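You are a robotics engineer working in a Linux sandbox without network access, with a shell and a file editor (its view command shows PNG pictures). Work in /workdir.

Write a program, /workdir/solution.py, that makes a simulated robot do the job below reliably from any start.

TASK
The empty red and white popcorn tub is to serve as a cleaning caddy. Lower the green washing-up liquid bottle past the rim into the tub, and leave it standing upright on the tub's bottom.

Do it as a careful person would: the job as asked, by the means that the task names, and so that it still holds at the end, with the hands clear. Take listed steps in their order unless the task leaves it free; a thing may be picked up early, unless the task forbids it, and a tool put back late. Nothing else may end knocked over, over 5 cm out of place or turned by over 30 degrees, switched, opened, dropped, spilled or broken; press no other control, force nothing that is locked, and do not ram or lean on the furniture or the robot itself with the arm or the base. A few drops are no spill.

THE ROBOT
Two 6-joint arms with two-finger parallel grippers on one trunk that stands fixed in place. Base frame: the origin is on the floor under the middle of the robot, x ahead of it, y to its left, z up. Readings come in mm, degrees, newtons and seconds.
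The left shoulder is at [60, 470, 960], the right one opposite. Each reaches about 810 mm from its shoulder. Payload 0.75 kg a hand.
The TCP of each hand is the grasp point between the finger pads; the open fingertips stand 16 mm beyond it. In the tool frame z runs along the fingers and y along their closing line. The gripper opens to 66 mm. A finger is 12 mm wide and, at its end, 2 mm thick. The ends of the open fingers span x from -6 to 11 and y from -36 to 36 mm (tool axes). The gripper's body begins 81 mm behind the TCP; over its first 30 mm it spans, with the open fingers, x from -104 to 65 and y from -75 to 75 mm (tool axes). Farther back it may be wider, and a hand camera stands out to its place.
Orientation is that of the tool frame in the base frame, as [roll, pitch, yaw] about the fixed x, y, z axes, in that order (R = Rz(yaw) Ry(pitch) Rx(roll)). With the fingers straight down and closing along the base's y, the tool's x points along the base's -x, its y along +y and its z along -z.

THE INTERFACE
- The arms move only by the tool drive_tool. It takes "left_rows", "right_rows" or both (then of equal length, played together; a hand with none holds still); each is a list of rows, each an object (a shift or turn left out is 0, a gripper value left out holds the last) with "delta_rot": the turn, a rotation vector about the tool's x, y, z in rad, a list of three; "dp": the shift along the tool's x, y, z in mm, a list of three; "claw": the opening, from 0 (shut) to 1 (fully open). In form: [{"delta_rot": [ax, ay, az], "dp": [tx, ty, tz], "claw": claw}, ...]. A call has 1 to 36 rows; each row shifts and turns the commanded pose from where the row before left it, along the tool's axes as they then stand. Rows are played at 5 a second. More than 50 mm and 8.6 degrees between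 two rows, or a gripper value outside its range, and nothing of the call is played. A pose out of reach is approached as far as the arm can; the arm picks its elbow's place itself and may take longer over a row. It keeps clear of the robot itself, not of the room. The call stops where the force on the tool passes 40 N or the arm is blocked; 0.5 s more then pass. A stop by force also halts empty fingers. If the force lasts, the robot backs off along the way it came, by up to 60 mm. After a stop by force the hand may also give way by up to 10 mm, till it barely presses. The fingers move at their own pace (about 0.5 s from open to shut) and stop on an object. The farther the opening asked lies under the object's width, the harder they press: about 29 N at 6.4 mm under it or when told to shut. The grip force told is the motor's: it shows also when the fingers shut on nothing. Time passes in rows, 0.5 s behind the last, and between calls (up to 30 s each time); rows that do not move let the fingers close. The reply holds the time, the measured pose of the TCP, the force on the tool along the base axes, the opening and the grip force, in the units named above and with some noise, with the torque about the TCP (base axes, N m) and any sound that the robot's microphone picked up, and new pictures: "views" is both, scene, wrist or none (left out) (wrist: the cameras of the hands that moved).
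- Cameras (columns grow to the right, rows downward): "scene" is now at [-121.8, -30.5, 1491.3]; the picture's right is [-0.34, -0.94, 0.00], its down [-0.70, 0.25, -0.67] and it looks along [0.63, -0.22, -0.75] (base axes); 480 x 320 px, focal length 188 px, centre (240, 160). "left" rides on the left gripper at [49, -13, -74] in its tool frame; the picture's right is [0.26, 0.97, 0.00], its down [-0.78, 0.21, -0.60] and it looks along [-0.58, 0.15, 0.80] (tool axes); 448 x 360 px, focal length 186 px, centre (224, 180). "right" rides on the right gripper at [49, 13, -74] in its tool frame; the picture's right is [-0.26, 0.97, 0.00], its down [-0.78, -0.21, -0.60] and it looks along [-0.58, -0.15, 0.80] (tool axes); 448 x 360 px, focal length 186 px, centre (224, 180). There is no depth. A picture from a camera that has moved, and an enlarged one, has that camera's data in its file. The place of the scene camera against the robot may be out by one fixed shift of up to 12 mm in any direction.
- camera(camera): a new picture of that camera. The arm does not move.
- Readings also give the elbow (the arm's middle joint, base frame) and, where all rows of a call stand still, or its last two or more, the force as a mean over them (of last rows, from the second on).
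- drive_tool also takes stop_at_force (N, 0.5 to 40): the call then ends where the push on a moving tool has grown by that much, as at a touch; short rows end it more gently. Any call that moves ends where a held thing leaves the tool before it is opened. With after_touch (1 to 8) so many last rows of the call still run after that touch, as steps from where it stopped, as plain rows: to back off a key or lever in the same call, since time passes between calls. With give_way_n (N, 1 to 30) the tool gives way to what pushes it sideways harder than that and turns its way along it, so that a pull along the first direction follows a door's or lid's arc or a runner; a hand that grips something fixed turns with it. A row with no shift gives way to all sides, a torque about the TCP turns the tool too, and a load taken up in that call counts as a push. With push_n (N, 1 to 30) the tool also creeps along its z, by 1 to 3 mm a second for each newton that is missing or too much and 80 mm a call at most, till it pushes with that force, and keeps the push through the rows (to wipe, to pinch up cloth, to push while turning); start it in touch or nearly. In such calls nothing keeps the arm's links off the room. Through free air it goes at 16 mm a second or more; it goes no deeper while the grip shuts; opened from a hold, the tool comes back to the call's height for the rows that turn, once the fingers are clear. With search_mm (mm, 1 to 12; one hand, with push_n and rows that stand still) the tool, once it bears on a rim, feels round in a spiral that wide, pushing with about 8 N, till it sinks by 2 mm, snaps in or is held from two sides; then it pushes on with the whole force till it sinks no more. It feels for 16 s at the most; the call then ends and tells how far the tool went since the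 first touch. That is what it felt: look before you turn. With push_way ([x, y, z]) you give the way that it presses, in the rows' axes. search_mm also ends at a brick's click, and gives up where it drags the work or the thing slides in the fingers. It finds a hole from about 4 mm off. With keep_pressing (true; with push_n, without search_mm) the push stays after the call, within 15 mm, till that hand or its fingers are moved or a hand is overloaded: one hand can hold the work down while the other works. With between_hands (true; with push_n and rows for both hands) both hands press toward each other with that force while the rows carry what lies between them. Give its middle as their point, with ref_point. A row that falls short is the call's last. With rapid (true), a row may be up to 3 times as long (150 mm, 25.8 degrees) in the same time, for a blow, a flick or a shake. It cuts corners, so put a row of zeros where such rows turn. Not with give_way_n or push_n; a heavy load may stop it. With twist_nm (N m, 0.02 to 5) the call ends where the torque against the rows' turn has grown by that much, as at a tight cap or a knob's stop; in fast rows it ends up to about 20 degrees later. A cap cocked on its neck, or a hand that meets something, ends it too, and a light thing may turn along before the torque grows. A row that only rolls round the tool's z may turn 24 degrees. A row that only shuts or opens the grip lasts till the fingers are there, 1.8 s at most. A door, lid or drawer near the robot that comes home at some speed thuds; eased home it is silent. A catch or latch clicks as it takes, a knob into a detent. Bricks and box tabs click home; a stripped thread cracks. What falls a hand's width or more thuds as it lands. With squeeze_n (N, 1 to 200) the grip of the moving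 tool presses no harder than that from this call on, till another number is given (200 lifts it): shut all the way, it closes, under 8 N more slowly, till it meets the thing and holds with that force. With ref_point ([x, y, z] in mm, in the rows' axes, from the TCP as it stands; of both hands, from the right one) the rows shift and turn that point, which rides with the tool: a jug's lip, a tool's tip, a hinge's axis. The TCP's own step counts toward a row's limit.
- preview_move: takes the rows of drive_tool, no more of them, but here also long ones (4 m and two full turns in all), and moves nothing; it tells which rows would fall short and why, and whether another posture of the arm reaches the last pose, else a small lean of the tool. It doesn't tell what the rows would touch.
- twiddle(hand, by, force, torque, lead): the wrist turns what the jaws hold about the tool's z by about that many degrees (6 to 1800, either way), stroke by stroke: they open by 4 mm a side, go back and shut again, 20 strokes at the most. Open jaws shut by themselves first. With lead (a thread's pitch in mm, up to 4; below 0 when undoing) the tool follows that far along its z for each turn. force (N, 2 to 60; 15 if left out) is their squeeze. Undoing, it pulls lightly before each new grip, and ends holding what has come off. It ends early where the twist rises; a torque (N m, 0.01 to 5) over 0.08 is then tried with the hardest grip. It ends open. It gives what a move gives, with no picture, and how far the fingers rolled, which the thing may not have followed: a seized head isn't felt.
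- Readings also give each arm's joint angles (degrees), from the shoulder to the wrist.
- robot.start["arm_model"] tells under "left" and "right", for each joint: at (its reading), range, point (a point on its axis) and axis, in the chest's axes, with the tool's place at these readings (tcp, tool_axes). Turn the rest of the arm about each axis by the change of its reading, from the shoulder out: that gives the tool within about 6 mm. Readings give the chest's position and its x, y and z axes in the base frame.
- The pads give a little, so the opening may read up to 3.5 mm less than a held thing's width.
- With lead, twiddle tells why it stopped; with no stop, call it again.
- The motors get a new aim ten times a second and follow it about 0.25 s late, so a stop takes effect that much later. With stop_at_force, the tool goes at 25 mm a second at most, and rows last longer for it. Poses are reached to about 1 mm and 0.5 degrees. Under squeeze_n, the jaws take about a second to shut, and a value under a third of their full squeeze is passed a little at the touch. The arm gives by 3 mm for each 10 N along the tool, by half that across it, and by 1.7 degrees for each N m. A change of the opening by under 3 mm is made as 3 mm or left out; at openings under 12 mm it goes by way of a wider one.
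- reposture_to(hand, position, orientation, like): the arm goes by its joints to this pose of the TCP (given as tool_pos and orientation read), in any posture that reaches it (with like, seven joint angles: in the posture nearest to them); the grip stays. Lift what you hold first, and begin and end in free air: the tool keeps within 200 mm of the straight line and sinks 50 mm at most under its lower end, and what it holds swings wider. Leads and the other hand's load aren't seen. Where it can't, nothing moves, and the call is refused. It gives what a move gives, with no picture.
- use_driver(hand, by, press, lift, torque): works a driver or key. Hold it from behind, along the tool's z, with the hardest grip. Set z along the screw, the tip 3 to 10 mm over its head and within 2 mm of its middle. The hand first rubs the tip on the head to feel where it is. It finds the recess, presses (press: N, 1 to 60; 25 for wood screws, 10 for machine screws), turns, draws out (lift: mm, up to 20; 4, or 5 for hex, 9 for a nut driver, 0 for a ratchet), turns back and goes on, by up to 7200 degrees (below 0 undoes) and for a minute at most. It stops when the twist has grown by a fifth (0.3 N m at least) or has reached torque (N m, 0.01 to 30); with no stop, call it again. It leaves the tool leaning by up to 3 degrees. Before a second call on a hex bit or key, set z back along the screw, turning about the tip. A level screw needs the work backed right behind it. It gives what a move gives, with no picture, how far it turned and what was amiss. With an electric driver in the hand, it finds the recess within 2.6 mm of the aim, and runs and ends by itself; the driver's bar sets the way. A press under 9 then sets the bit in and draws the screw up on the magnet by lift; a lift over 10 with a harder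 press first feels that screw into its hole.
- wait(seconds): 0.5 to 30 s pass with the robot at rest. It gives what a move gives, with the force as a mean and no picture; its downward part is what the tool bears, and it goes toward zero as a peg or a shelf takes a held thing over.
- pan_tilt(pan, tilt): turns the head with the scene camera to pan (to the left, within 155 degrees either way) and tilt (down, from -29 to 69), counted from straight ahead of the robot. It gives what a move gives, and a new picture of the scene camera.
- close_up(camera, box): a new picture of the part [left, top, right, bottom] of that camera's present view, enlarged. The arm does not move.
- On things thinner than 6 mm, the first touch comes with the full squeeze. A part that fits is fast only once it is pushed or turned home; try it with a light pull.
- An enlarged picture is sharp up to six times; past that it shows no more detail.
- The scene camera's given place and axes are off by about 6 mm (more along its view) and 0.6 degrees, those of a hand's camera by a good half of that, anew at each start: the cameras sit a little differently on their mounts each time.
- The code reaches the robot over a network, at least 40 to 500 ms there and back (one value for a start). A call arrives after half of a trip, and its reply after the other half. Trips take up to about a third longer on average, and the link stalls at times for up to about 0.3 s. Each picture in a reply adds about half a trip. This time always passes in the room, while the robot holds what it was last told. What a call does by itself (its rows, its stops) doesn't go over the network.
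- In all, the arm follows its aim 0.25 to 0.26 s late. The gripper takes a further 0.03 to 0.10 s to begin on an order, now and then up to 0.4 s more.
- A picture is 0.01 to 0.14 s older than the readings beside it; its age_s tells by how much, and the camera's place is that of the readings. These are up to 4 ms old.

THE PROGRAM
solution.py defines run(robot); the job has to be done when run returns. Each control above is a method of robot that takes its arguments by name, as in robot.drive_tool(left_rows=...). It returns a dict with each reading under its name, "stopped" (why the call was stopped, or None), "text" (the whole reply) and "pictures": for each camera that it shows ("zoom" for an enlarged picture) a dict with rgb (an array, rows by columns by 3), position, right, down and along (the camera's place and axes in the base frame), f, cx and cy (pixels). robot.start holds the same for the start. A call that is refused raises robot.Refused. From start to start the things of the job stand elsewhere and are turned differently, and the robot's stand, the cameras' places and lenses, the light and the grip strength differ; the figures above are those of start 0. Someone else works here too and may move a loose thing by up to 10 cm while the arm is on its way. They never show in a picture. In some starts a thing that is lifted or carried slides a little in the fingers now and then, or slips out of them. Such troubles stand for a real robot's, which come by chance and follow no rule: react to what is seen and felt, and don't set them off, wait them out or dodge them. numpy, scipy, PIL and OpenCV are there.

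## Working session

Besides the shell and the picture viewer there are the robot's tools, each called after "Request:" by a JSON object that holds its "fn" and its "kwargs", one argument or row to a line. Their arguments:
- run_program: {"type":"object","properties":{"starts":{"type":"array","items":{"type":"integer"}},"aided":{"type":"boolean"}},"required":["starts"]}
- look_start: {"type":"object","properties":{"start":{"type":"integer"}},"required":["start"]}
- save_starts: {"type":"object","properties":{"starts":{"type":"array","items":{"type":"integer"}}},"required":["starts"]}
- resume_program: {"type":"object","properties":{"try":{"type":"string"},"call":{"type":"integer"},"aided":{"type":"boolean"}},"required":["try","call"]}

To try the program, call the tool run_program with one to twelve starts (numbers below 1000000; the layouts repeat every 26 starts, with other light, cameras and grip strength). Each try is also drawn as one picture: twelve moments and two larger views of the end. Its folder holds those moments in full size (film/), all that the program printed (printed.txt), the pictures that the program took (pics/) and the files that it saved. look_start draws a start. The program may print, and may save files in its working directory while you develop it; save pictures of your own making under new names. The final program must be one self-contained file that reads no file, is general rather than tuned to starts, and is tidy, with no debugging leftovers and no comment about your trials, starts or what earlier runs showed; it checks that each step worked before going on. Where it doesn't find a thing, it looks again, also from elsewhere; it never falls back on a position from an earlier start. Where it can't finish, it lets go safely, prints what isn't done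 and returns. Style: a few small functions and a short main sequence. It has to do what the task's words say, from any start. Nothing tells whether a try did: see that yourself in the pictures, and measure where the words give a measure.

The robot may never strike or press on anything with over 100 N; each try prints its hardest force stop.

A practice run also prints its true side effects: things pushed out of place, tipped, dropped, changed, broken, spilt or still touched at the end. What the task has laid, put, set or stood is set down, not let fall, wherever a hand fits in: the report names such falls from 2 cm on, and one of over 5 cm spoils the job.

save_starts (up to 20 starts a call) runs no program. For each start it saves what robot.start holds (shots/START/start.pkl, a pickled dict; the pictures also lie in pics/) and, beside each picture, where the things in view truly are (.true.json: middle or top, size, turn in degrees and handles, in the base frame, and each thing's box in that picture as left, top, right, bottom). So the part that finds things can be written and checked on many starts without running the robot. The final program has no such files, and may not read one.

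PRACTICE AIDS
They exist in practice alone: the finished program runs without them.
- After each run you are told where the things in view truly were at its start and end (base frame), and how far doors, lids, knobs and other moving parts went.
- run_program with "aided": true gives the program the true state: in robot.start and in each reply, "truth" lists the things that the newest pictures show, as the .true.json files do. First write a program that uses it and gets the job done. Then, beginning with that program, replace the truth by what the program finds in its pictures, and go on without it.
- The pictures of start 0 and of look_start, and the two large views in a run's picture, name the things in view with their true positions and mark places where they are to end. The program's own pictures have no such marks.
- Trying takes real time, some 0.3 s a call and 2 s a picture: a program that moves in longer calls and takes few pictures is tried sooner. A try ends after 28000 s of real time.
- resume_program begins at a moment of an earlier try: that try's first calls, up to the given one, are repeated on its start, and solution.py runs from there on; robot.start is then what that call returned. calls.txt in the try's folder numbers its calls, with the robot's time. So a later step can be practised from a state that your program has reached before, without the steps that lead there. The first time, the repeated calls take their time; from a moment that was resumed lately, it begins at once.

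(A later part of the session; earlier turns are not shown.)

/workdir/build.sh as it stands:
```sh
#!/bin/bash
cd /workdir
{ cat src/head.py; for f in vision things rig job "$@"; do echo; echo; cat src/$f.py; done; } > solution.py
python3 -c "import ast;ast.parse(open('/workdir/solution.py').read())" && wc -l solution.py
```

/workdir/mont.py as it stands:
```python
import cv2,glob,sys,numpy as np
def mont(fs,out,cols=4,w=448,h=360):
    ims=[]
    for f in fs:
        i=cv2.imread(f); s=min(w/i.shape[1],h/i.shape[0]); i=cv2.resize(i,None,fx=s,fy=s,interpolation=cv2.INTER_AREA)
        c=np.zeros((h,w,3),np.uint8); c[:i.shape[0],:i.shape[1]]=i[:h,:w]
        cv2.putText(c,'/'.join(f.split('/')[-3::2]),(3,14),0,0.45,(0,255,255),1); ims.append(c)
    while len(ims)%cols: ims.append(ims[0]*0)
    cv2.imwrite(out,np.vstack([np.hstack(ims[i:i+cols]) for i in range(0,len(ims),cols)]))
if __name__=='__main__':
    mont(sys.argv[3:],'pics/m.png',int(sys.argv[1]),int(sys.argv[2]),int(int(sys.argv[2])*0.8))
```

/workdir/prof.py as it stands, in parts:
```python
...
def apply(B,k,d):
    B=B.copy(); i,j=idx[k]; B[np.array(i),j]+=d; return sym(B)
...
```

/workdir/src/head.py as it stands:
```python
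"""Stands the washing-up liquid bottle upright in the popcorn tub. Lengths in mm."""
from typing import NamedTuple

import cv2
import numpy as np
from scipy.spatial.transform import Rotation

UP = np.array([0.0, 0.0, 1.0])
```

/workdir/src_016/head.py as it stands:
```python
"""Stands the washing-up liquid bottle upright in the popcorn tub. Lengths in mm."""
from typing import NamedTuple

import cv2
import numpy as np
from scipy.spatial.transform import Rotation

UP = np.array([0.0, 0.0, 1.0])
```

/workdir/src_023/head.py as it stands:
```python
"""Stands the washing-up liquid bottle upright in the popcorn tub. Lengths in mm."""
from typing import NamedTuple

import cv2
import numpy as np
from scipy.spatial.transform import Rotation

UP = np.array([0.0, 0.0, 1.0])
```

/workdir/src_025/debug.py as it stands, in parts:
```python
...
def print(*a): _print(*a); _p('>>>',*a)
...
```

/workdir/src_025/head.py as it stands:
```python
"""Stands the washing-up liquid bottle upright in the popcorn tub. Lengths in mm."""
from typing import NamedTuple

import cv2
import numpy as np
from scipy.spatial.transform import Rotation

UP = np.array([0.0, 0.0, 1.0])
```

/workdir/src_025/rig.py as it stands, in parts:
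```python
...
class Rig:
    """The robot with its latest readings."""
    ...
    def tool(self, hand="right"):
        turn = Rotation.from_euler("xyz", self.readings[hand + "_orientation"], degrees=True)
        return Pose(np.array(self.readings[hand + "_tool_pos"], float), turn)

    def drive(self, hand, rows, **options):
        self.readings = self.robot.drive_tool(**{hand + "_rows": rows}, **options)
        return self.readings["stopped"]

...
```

```bash
cd /workdir && cat > src/exp.py <<'E'
np.set_printoptions(precision=1,suppress=True,linewidth=200)
def _b(r):
    for t in r.get('truth',[]) or []:
        if t['name']=='washing-up liquid': return t['centre'],t.get('tilt'),t.get('yaw')
def run(robot):
    robot.start.setdefault("pictures",{})
    rig=Rig(robot)
    print('start',rig.tool().place,robot.start['right_finger_gap'],robot.start['right_grip_force'],_b(robot.start))
    t=rig.tool()
    for i in range(16):
        s=rig.drive("right",[{"dp":t.turn.inv().apply(9*UP).tolist()}],views="wrist")
        r=rig.readings
        print(i,r['time_s'],rig.tool().place,r['right_orientation'],r['right_contact_force'],r['right_finger_gap'],r['right_grip_force'],_b(r),s)
        if r['right_finger_gap']<5: break
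E
./build.sh exp
```

```text
621 solution.py
```

Request:
{"fn": "resume_program", "kwargs": {
  "try": "025_start22",
  "call": 74,
  "aided": true
}}

```text
start 22: the program ran to its end; ended at 95 s after 16 calls; force stops 0; side effects: washing up liquid is still touched; picture: runs/027_start22/film.png
truly, at the start (base frame, mm): washing-up liquid middle [585.0, -136.0, 809.0], turned -140.0 degrees; lamp pull chain middle [618.0, 185.0, 954.0], slid to -0.0 (shut 0.0, open 20.0); popcorn tub middle [550.0, 24.0, 765.0], turned -2.0 degrees; table lamp middle [622.0, 203.0, 935.0], turned -90.0 degrees; table lamp shade middle [622.0, 219.0, 1117.0], turned to -0.0 degrees (shut 0.0, open 360.0); maraca middle [584.0, -514.0, 999.0], turned -81.0 degrees; top chest drawer middle [572.0, 38.0, 563.0], slid to 0.0 (shut 0.0, open 190.0)
truly, at the end (base frame, mm): washing-up liquid middle [567.0, -151.0, 890.0], turned -143.0 degrees; popcorn tub middle [550.0, 24.0, 765.0], turned -2.0 degrees; maraca middle [584.0, -514.0, 999.0], turned -81.0 degrees; lamp pull chain middle [618.0, 185.0, 954.0], slid to -0.0 (shut 0.0, open 20.0); table lamp shade middle [622.0, 219.0, 1117.0], turned to -0.0 degrees (shut 0.0, open 360.0); table lamp middle [622.0, 203.0, 935.0], turned -90.0 degrees; maraca middle [662.0, -617.0, 999.0], turned -88.0 degrees; ceramic cactus ornament middle [585.0, -471.0, 710.0], turned -90.0 degrees
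truly, parts that move: lamp pull chain slides from 0 (shut) to 20 (open) mm: -0 at the start, -0 to -0 on the way, -0 at the end; table lamp shade turns from 0 (shut) to 360 (open) degrees: -0 at the start, -0 to -0 on the way, -0 at the end; top chest drawer slides from 0 (shut) to 190 (open) mm: 0 at the start, 0 to 0 on the way, 0 at the end
start [ 567.2 -134.4  913.1] 26.2 33.2 ([572.0, -148.0, 810.0], 1, -143.0)
0 82.4 [ 567.5 -134.4  913.2] [-165.4, 77.2, -131.5] [-3.7, -3.0, -3.1] 26.2 33.2 ([572.0, -148.0, 810.0], 1, -143.0) None
1 83.3 [ 566.9 -134.8  913.3] [-166.4, 76.2, -132.4] [-1.3, -0.2, -8.0] 26.2 32.7 ([572.0, -148.0, 810.0], 1, -143.0) None
2 84.1 [ 566.1 -135.5  913.5] [-167.3, 75.1, -133.3] [1.3, 2.7, -13.5] 26.2 33.7 ([571.0, -148.0, 810.0], 1, -143.0) None
3 84.9 [ 565.4 -135.8  913.1] [-168.0, 74.1, -133.9] [6.0, 4.3, -17.4] 26.2 33.0 ([569.0, -150.0, 810.0], 1, -143.0) None
4 85.7 [ 566.4 -135.8  934.7] [-166.7, 75.4, -132.7] [-3.1, -1.1, -9.3] 26.6 0.0 ([567.0, -152.0, 810.0], 1, -143.0) None
5 86.6 [ 565.9 -136.5  934.8] [-167.5, 74.5, -133.5] [4.0, 2.4, -8.8] 11.5 33.2 ([565.0, -153.0, 810.0], 1, -143.0) None
6 87.4 [ 564.6 -136.9  935.9] [-168.1, 73.5, -134.1] [-2.0, 0.3, -11.3] 11.5 33.1 ([563.0, -154.0, 811.0], 1, -143.0) None
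7 88.2 [ 564.5 -136.9  945.2] [-168.1, 73.6, -133.9] [-1.6, -0.1, -17.7] 11.5 33.1 ([563.0, -154.0, 820.0], 1, -143.0) None
8 89.1 [ 565.6 -136.5  953.7] [-168.0, 73.5, -133.9] [-0.7, -1.1, -17.7] 11.5 33.2 ([563.0, -154.0, 829.0], 1, -143.0) None
9 89.9 [ 565.6 -136.9  962.5] [-168.1, 73.5, -134.0] [0.1, -2.3, -17.1] 11.5 32.8 ([563.0, -154.0, 838.0], 1, -143.0) None
10 90.7 [ 565.8 -136.6  971.9] [-168.2, 73.5, -134.1] [-1.5, 0.7, -16.5] 11.5 33.1 ([563.0, -153.0, 847.0], 1, -143.0) None
11 91.5 [ 566.4 -136.7  981.5] [-168.3, 73.6, -134.3] [0.1, -0.9, -16.7] 11.5 33.3 ([564.0, -153.0, 856.0], 1, -143.0) None
12 92.4 [ 567.  -136.4  988.4] [-168.3, 73.5, -134.3] [0.1, -1.2, -17.6] 11.5 32.7 ([565.0, -153.0, 863.0], 1, -143.0) None
13 93.2 [ 568.7 -135.7  997.6] [-168.2, 73.4, -134.3] [0.3, -1.8, -17.4] 11.5 33.2 ([566.0, -152.0, 873.0], 1, -143.0) None
14 94.0 [ 569.7 -135.1 1006.8] [-168.2, 73.4, -134.2] [-0.9, -0.7, -16.9] 11.5 33.2 ([567.0, -152.0, 882.0], 1, -143.0) None
15 94.9 [ 570.  -135.  1015.4] [-168.2, 73.3, -134.2] [-1.0, 0.2, -17.0] 11.5 32.8 ([567.0, -151.0, 890.0], 1, -143.0) None
```

```bash
cd /workdir && ls runs/027_start22/pics | grep png | tr '\n' ' '; python3 mont.py 4 448 $(ls runs/027_start22/pics/*right.png | head -8)
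```

```text
090_right.png 091_right.png 092_right.png 093_right.png 094_right.png 096_right.png 097_right.png 098_right.png 099_right.png 100_right.png 101_right.png 102_right.png 104_right.png 105_right.png 106_right.png 107_right.png 
```

View /workdir/pics/m.png

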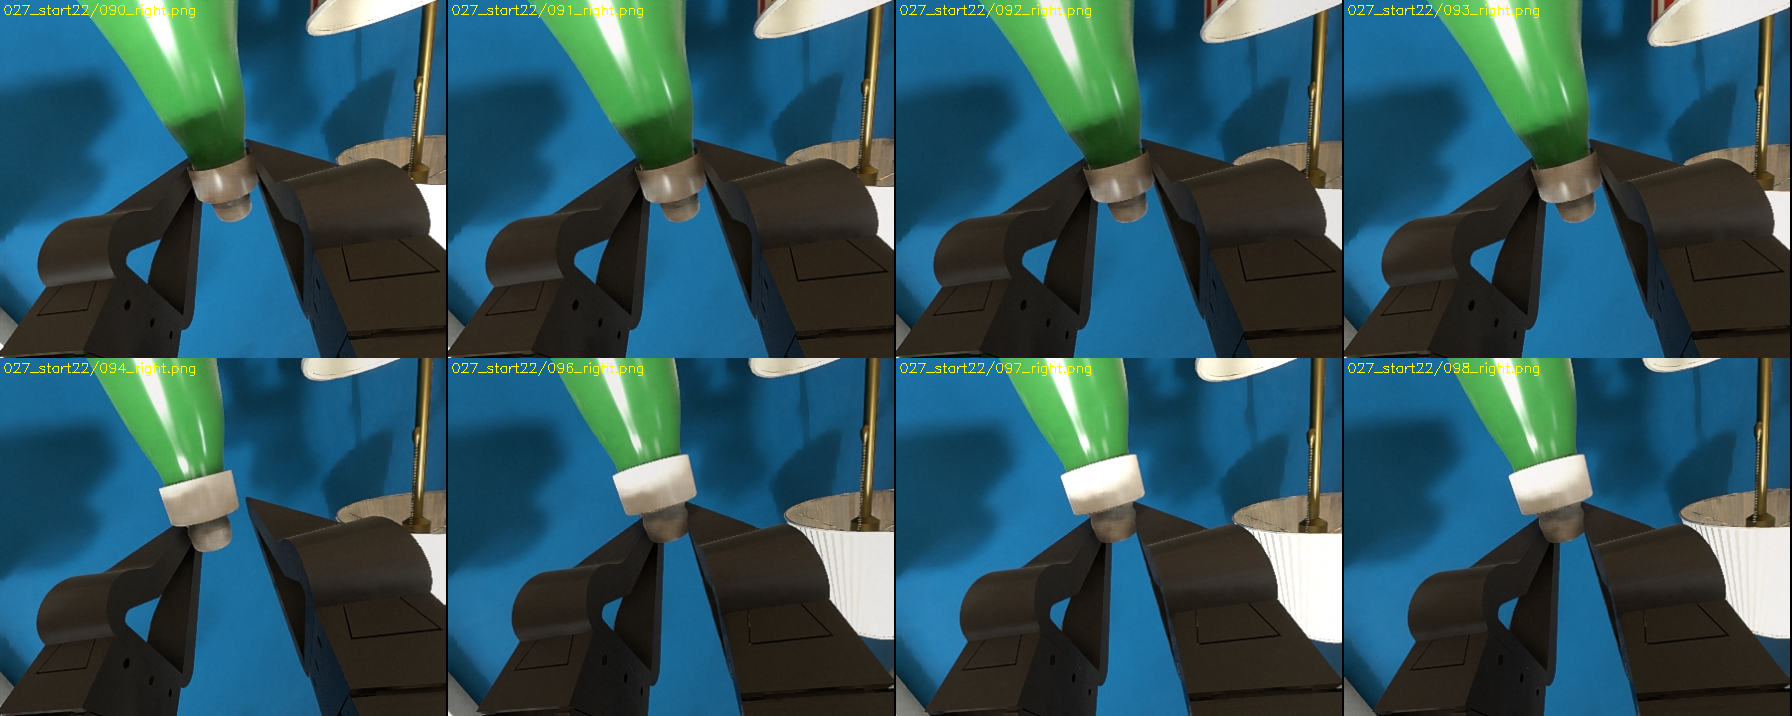

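```bash
cd /workdir && ./build.sh && cmp solution.py runs/025_start22/solution.py && echo identical
```

```text
605 solution.py
identical
```

Request:
{"fn": "run_program", "kwargs": {
  "starts": [23,24,25,9,11],
  "aided": false
}}

```text
start 23: the program ran to its end; ended at 63 s after 51 calls; force stops 0; side effects: none; picture: runs/028_start23/film.png
truly, at the start (base frame, mm): washing-up liquid middle [548.0, -224.0, 810.0], turned -84.0 degrees; lamp pull chain middle [568.0, 185.0, 954.0], slid to -0.0 (shut 0.0, open 20.0); maraca middle [534.0, -514.0, 999.0], turned -81.0 degrees; popcorn tub middle [505.0, -47.0, 765.0], turned 79.0 degrees; table lamp shade middle [572.0, 219.0, 1117.0], turned to -0.0 degrees (shut 0.0, open 360.0); table lamp middle [572.0, 203.0, 935.0], turned -90.0 degrees; maraca middle [612.0, -617.0, 999.0], turned -88.0 degrees; colouring book middle [582.0, -507.0, 1288.0], turned -90.0 degrees; colouring book cover middle [582.0, -507.0, 1293.0], turned to -0.0 degrees (shut 0.0, open 175.0); ceramic cactus ornament middle [535.0, -471.0, 710.0], turned -90.0 degrees
truly, at the end (base frame, mm): washing-up liquid middle [508.0, -46.0, 816.0], turned -69.0 degrees; maraca middle [534.0, -514.0, 999.0], turned -81.0 degrees; table lamp shade middle [572.0, 219.0, 1117.0], turned to -0.0 degrees (shut 0.0, open 360.0); table lamp middle [572.0, 203.0, 935.0], turned -90.0 degrees; maraca middle [612.0, -617.0, 999.0], turned -88.0 degrees; ceramic cactus ornament middle [535.0, -471.0, 710.0], turned -90.0 degrees; colouring book middle [582.0, -507.0, 1288.0], turned -90.0 degrees; colouring book cover middle [582.0, -507.0, 1293.0], turned to -0.0 degrees (shut 0.0, open 175.0); popcorn tub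 middle [505.0, -47.0, 765.0], turned 79.0 degrees; drinking straw middle [521.0, -611.0, 763.0], turned -90.0 degrees
truly, parts that move: lamp pull chain slides from 0 (shut) to 20 (open) mm: -0 at the start, -0 to -0 on the way, -0 at the end; table lamp shade turns from 0 (shut) to 360 (open) degrees: -0 at the start, -0 to -0 on the way, -0 at the end; colouring book cover turns from 0 (shut) to 175 (open) degrees: -0 at the start, -0 to -0 on the way, -0 at the end; top chest drawer slides from 0 (shut) to 190 (open) mm: 0 at the start, 0 to 0 on the way, 0 at the end
Done: the bottle stands upright in the tub.

start 24: the program ran to its end; ended at 74 s after 50 calls; force stops 0; side effects: none; picture: runs/028_start24/film.png
truly, at the start (base frame, mm): washing-up liquid middle [429.0, -219.0, 809.0], turned 157.0 degrees; maraca middle [484.0, -514.0, 999.0], turned -81.0 degrees; lamp pull chain middle [518.0, 185.0, 954.0], slid to -0.0 (shut 0.0, open 20.0); table lamp shade middle [522.0, 220.0, 1117.0], turned to 31.2 degrees (shut 0.0, open 360.0); popcorn tub middle [465.0, -23.0, 765.0], turned -175.0 degrees; table lamp middle [522.0, 203.0, 935.0], turned -90.0 degrees; maraca middle [562.0, -617.0, 999.0], turned -88.0 degrees; ceramic cactus ornament middle [485.0, -471.0, 710.0], turned -90.0 degrees; colouring book middle [532.0, -507.0, 1288.0], turned -90.0 degrees; colouring book cover middle [532.0, -507.0, 1293.0], turned to -0.0 degrees (shut 0.0, open 175.0); tall glass middle [462.0, -610.0, 750.0], turned -90.0 degrees; potted cactus middle [632.0, -642.0, 1034.0], turned -90.0 degrees; picture frame middle [598.0, -604.0, 740.0], turned -114.0 degrees; top chest drawer middle [472.0, 38.0, 563.0], slid to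 0.0 (shut 0.0, open 190.0)
truly, at the end (base frame, mm): washing-up liquid middle [466.0, -18.0, 815.0], turned 171.0 degrees; maraca middle [484.0, -514.0, 999.0], turned -81.0 degrees; table lamp shade middle [522.0, 220.0, 1117.0], turned to 31.2 degrees (shut 0.0, open 360.0); table lamp middle [522.0, 203.0, 935.0], turned -90.0 degrees; maraca middle [562.0, -617.0, 999.0], turned -88.0 degrees; ceramic cactus ornament middle [485.0, -471.0, 710.0], turned -90.0 degrees; popcorn tub middle [465.0, -23.0, 765.0], turned -175.0 degrees; colouring book middle [532.0, -507.0, 1288.0], turned -90.0 degrees; colouring book cover middle [532.0, -507.0, 1293.0], turned to -0.0 degrees (shut 0.0, open 175.0); tall glass middle [462.0, -610.0, 750.0], turned -90.0 degrees
truly, parts that move: lamp pull chain slides from 0 (shut) to 20 (open) mm: -0 at the start, -0 to -0 on the way, -0 at the end; table lamp shade turns from 0 (shut) to 360 (open) degrees: 31.2 at the start, 31.2 to 31.2 on the way, 31.2 at the end; colouring book cover turns from 0 (shut) to 175 (open) degrees: -0 at the start, -0 to -0 on the way, -0 at the end; top chest drawer slides from 0 (shut) to 190 (open) mm: 0 at the start, 0 to 0 on the way, 0 at the end
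Done: the bottle stands upright in the tub.

start 25: the program ran to its end; ended at 58 s after 49 calls; force stops 0; side effects: none; picture: runs/028_start25/film.png
truly, at the start (base frame, mm): washing-up liquid middle [524.0, -157.0, 809.0], turned -15.0 degrees; lamp pull chain middle [568.0, 185.0, 954.0], slid to -0.0 (shut 0.0, open 20.0); maraca middle [534.0, -514.0, 999.0], turned -81.0 degrees; table lamp shade middle [572.0, 220.0, 1117.0], turned to -0.0 degrees (shut 0.0, open 360.0); popcorn tub middle [529.0, 9.0, 765.0], turned -72.0 degrees; table lamp middle [572.0, 203.0, 935.0], turned -90.0 degrees; ceramic cactus ornament middle [535.0, -471.0, 710.0], turned -90.0 degrees; colouring book middle [582.0, -507.0, 1288.0], turned -90.0 degrees; colouring book cover middle [582.0, -507.0, 1293.0], turned to -0.0 degrees (shut 0.0, open 175.0)
truly, at the end (base frame, mm): washing-up liquid middle [531.0, 14.0, 815.0], turned -3.0 degrees; maraca middle [534.0, -514.0, 999.0], turned -81.0 degrees; lamp pull chain middle [568.0, 185.0, 954.0], slid to -0.0 (shut 0.0, open 20.0); table lamp shade middle [572.0, 220.0, 1117.0], turned to -0.0 degrees (shut 0.0, open 360.0); table lamp middle [572.0, 203.0, 935.0], turned -90.0 degrees; maraca middle [612.0, -617.0, 999.0], turned -88.0 degrees; popcorn tub middle [529.0, 9.0, 765.0], turned -72.0 degrees; ceramic cactus ornament middle [535.0, -471.0, 710.0], turned -90.0 degrees; colouring book middle [582.0, -507.0, 1288.0], turned -90.0 degrees; colouring book cover middle [582.0, -507.0, 1293.0], turned to -0.0 degrees (shut 0.0, open 175.0); drinking straw middle [521.0, -611.0, 763.0], turned -90.0 degrees
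truly, parts that move: lamp pull chain slides from 0 (shut) to 20 (open) mm: -0 at the start, -0 to -0 on the way, -0 at the end; table lamp shade turns from 0 (shut) to 360 (open) degrees: -0 at the start, -0 to -0 on the way, -0 at the end; colouring book cover turns from 0 (shut) to 175 (open) degrees: -0 at the start, -0 to -0 on the way, -0 at the end; top chest drawer slides from 0 (shut) to 190 (open) mm: 0 at the start, 0 to 0 on the way, 0 at the end
Done: the bottle stands upright in the tub.

start 9: the simulator could not run this start; take another

start 11: the simulator could not run this start; take another
```

```bash
cd /workdir && python3 - <<'E'
import glob,cv2,numpy as np,json
ims=[]
for s in [13,14,15,16,17,18,19,20,21,23,24,25]:
    d=glob.glob(f'runs/02[58]_start{s}')[0]
    z=sorted(glob.glob(d+'/pics/*_zoom.png'))[-2:]
    row=[cv2.resize(cv2.imread(f),(300,220),interpolation=cv2.INTER_AREA) for f in z]
    im=np.hstack(row); cv2.putText(im,str(s),(4,18),0,0.6,(0,255,255),2); ims.append(im)
cv2.imwrite('ends.png',np.vstack([np.hstack(ims[i:i+3]) for i in range(0,12,3)]))
E
cmp solution.py runs/028_start25/solution.py && echo identical; cat runs/02[58]_start*/printed.txt | sort | uniq -c
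```

```text
identical
     12 Done: the bottle stands upright in the tub.
      1 Not done: the bottle has not been stood upright in the tub.
     11 Setback: no standing bottle is to be seen.
      3 Setback: the bottle slipped out of the fingers.
```

View /workdir/ends.png

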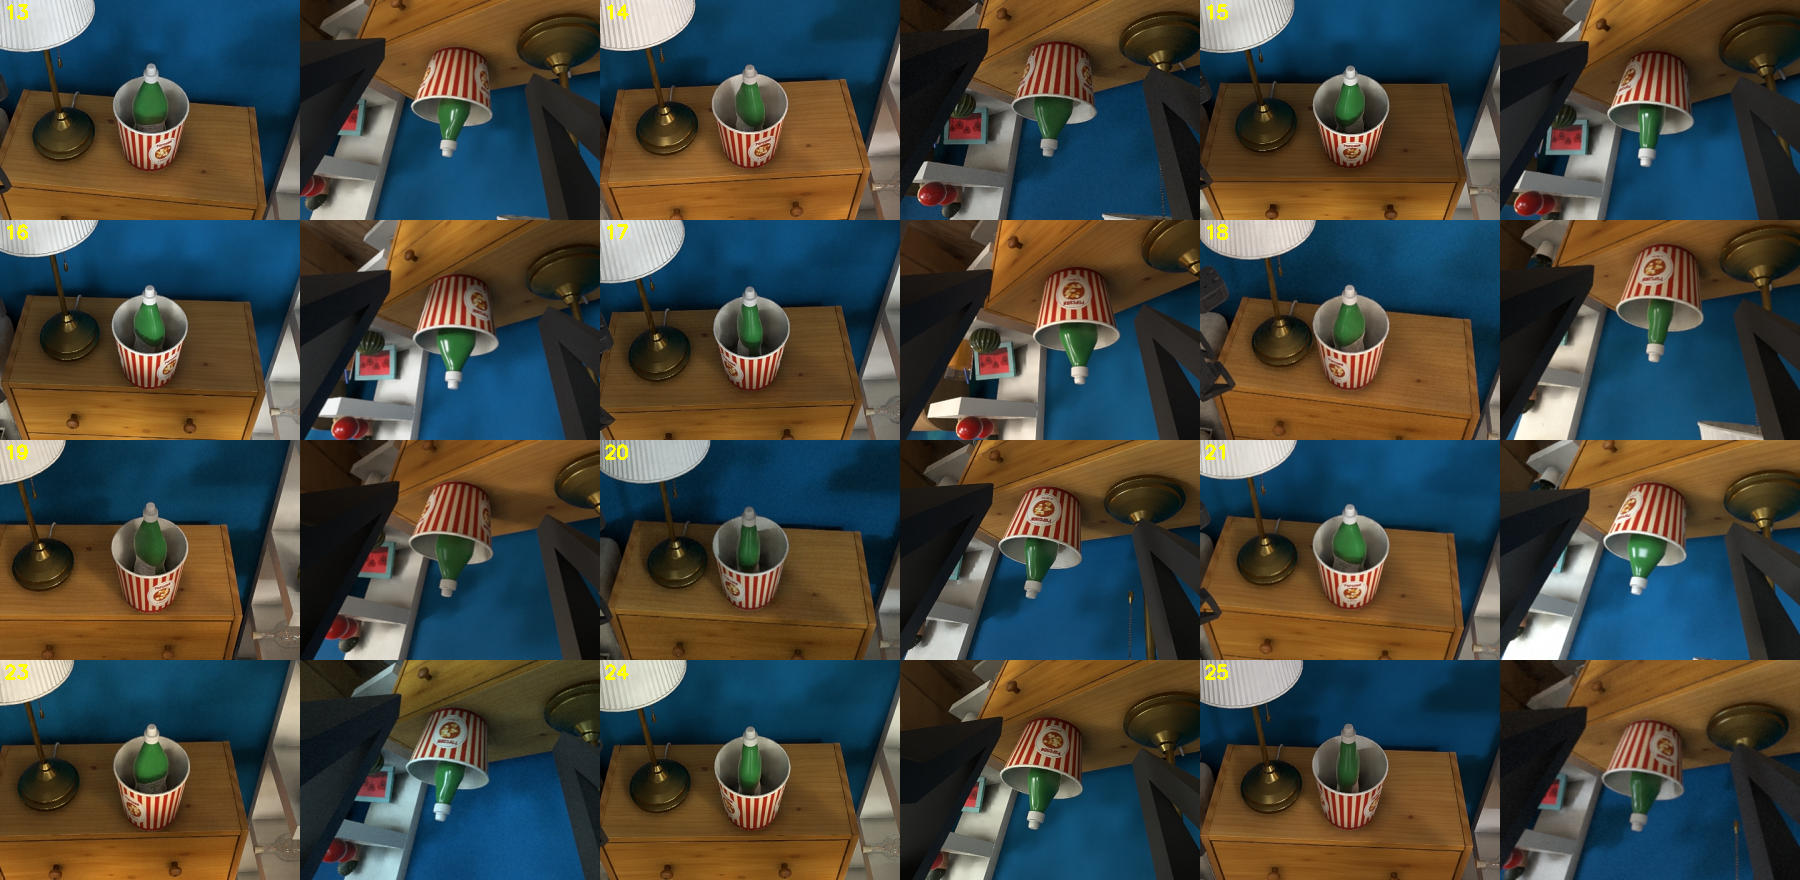

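View /workdir/runs/028_start25/film.png

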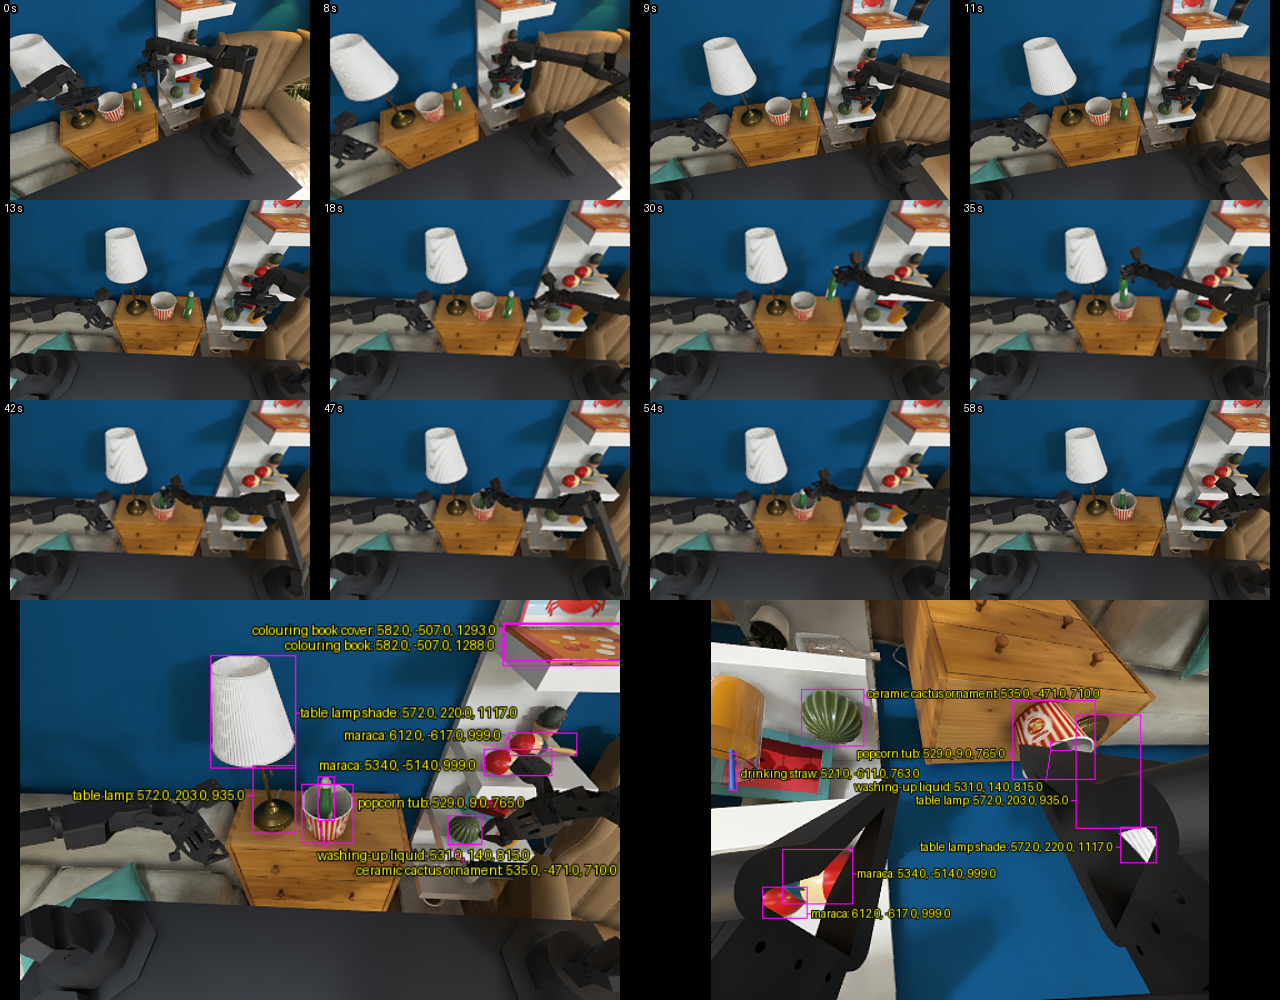

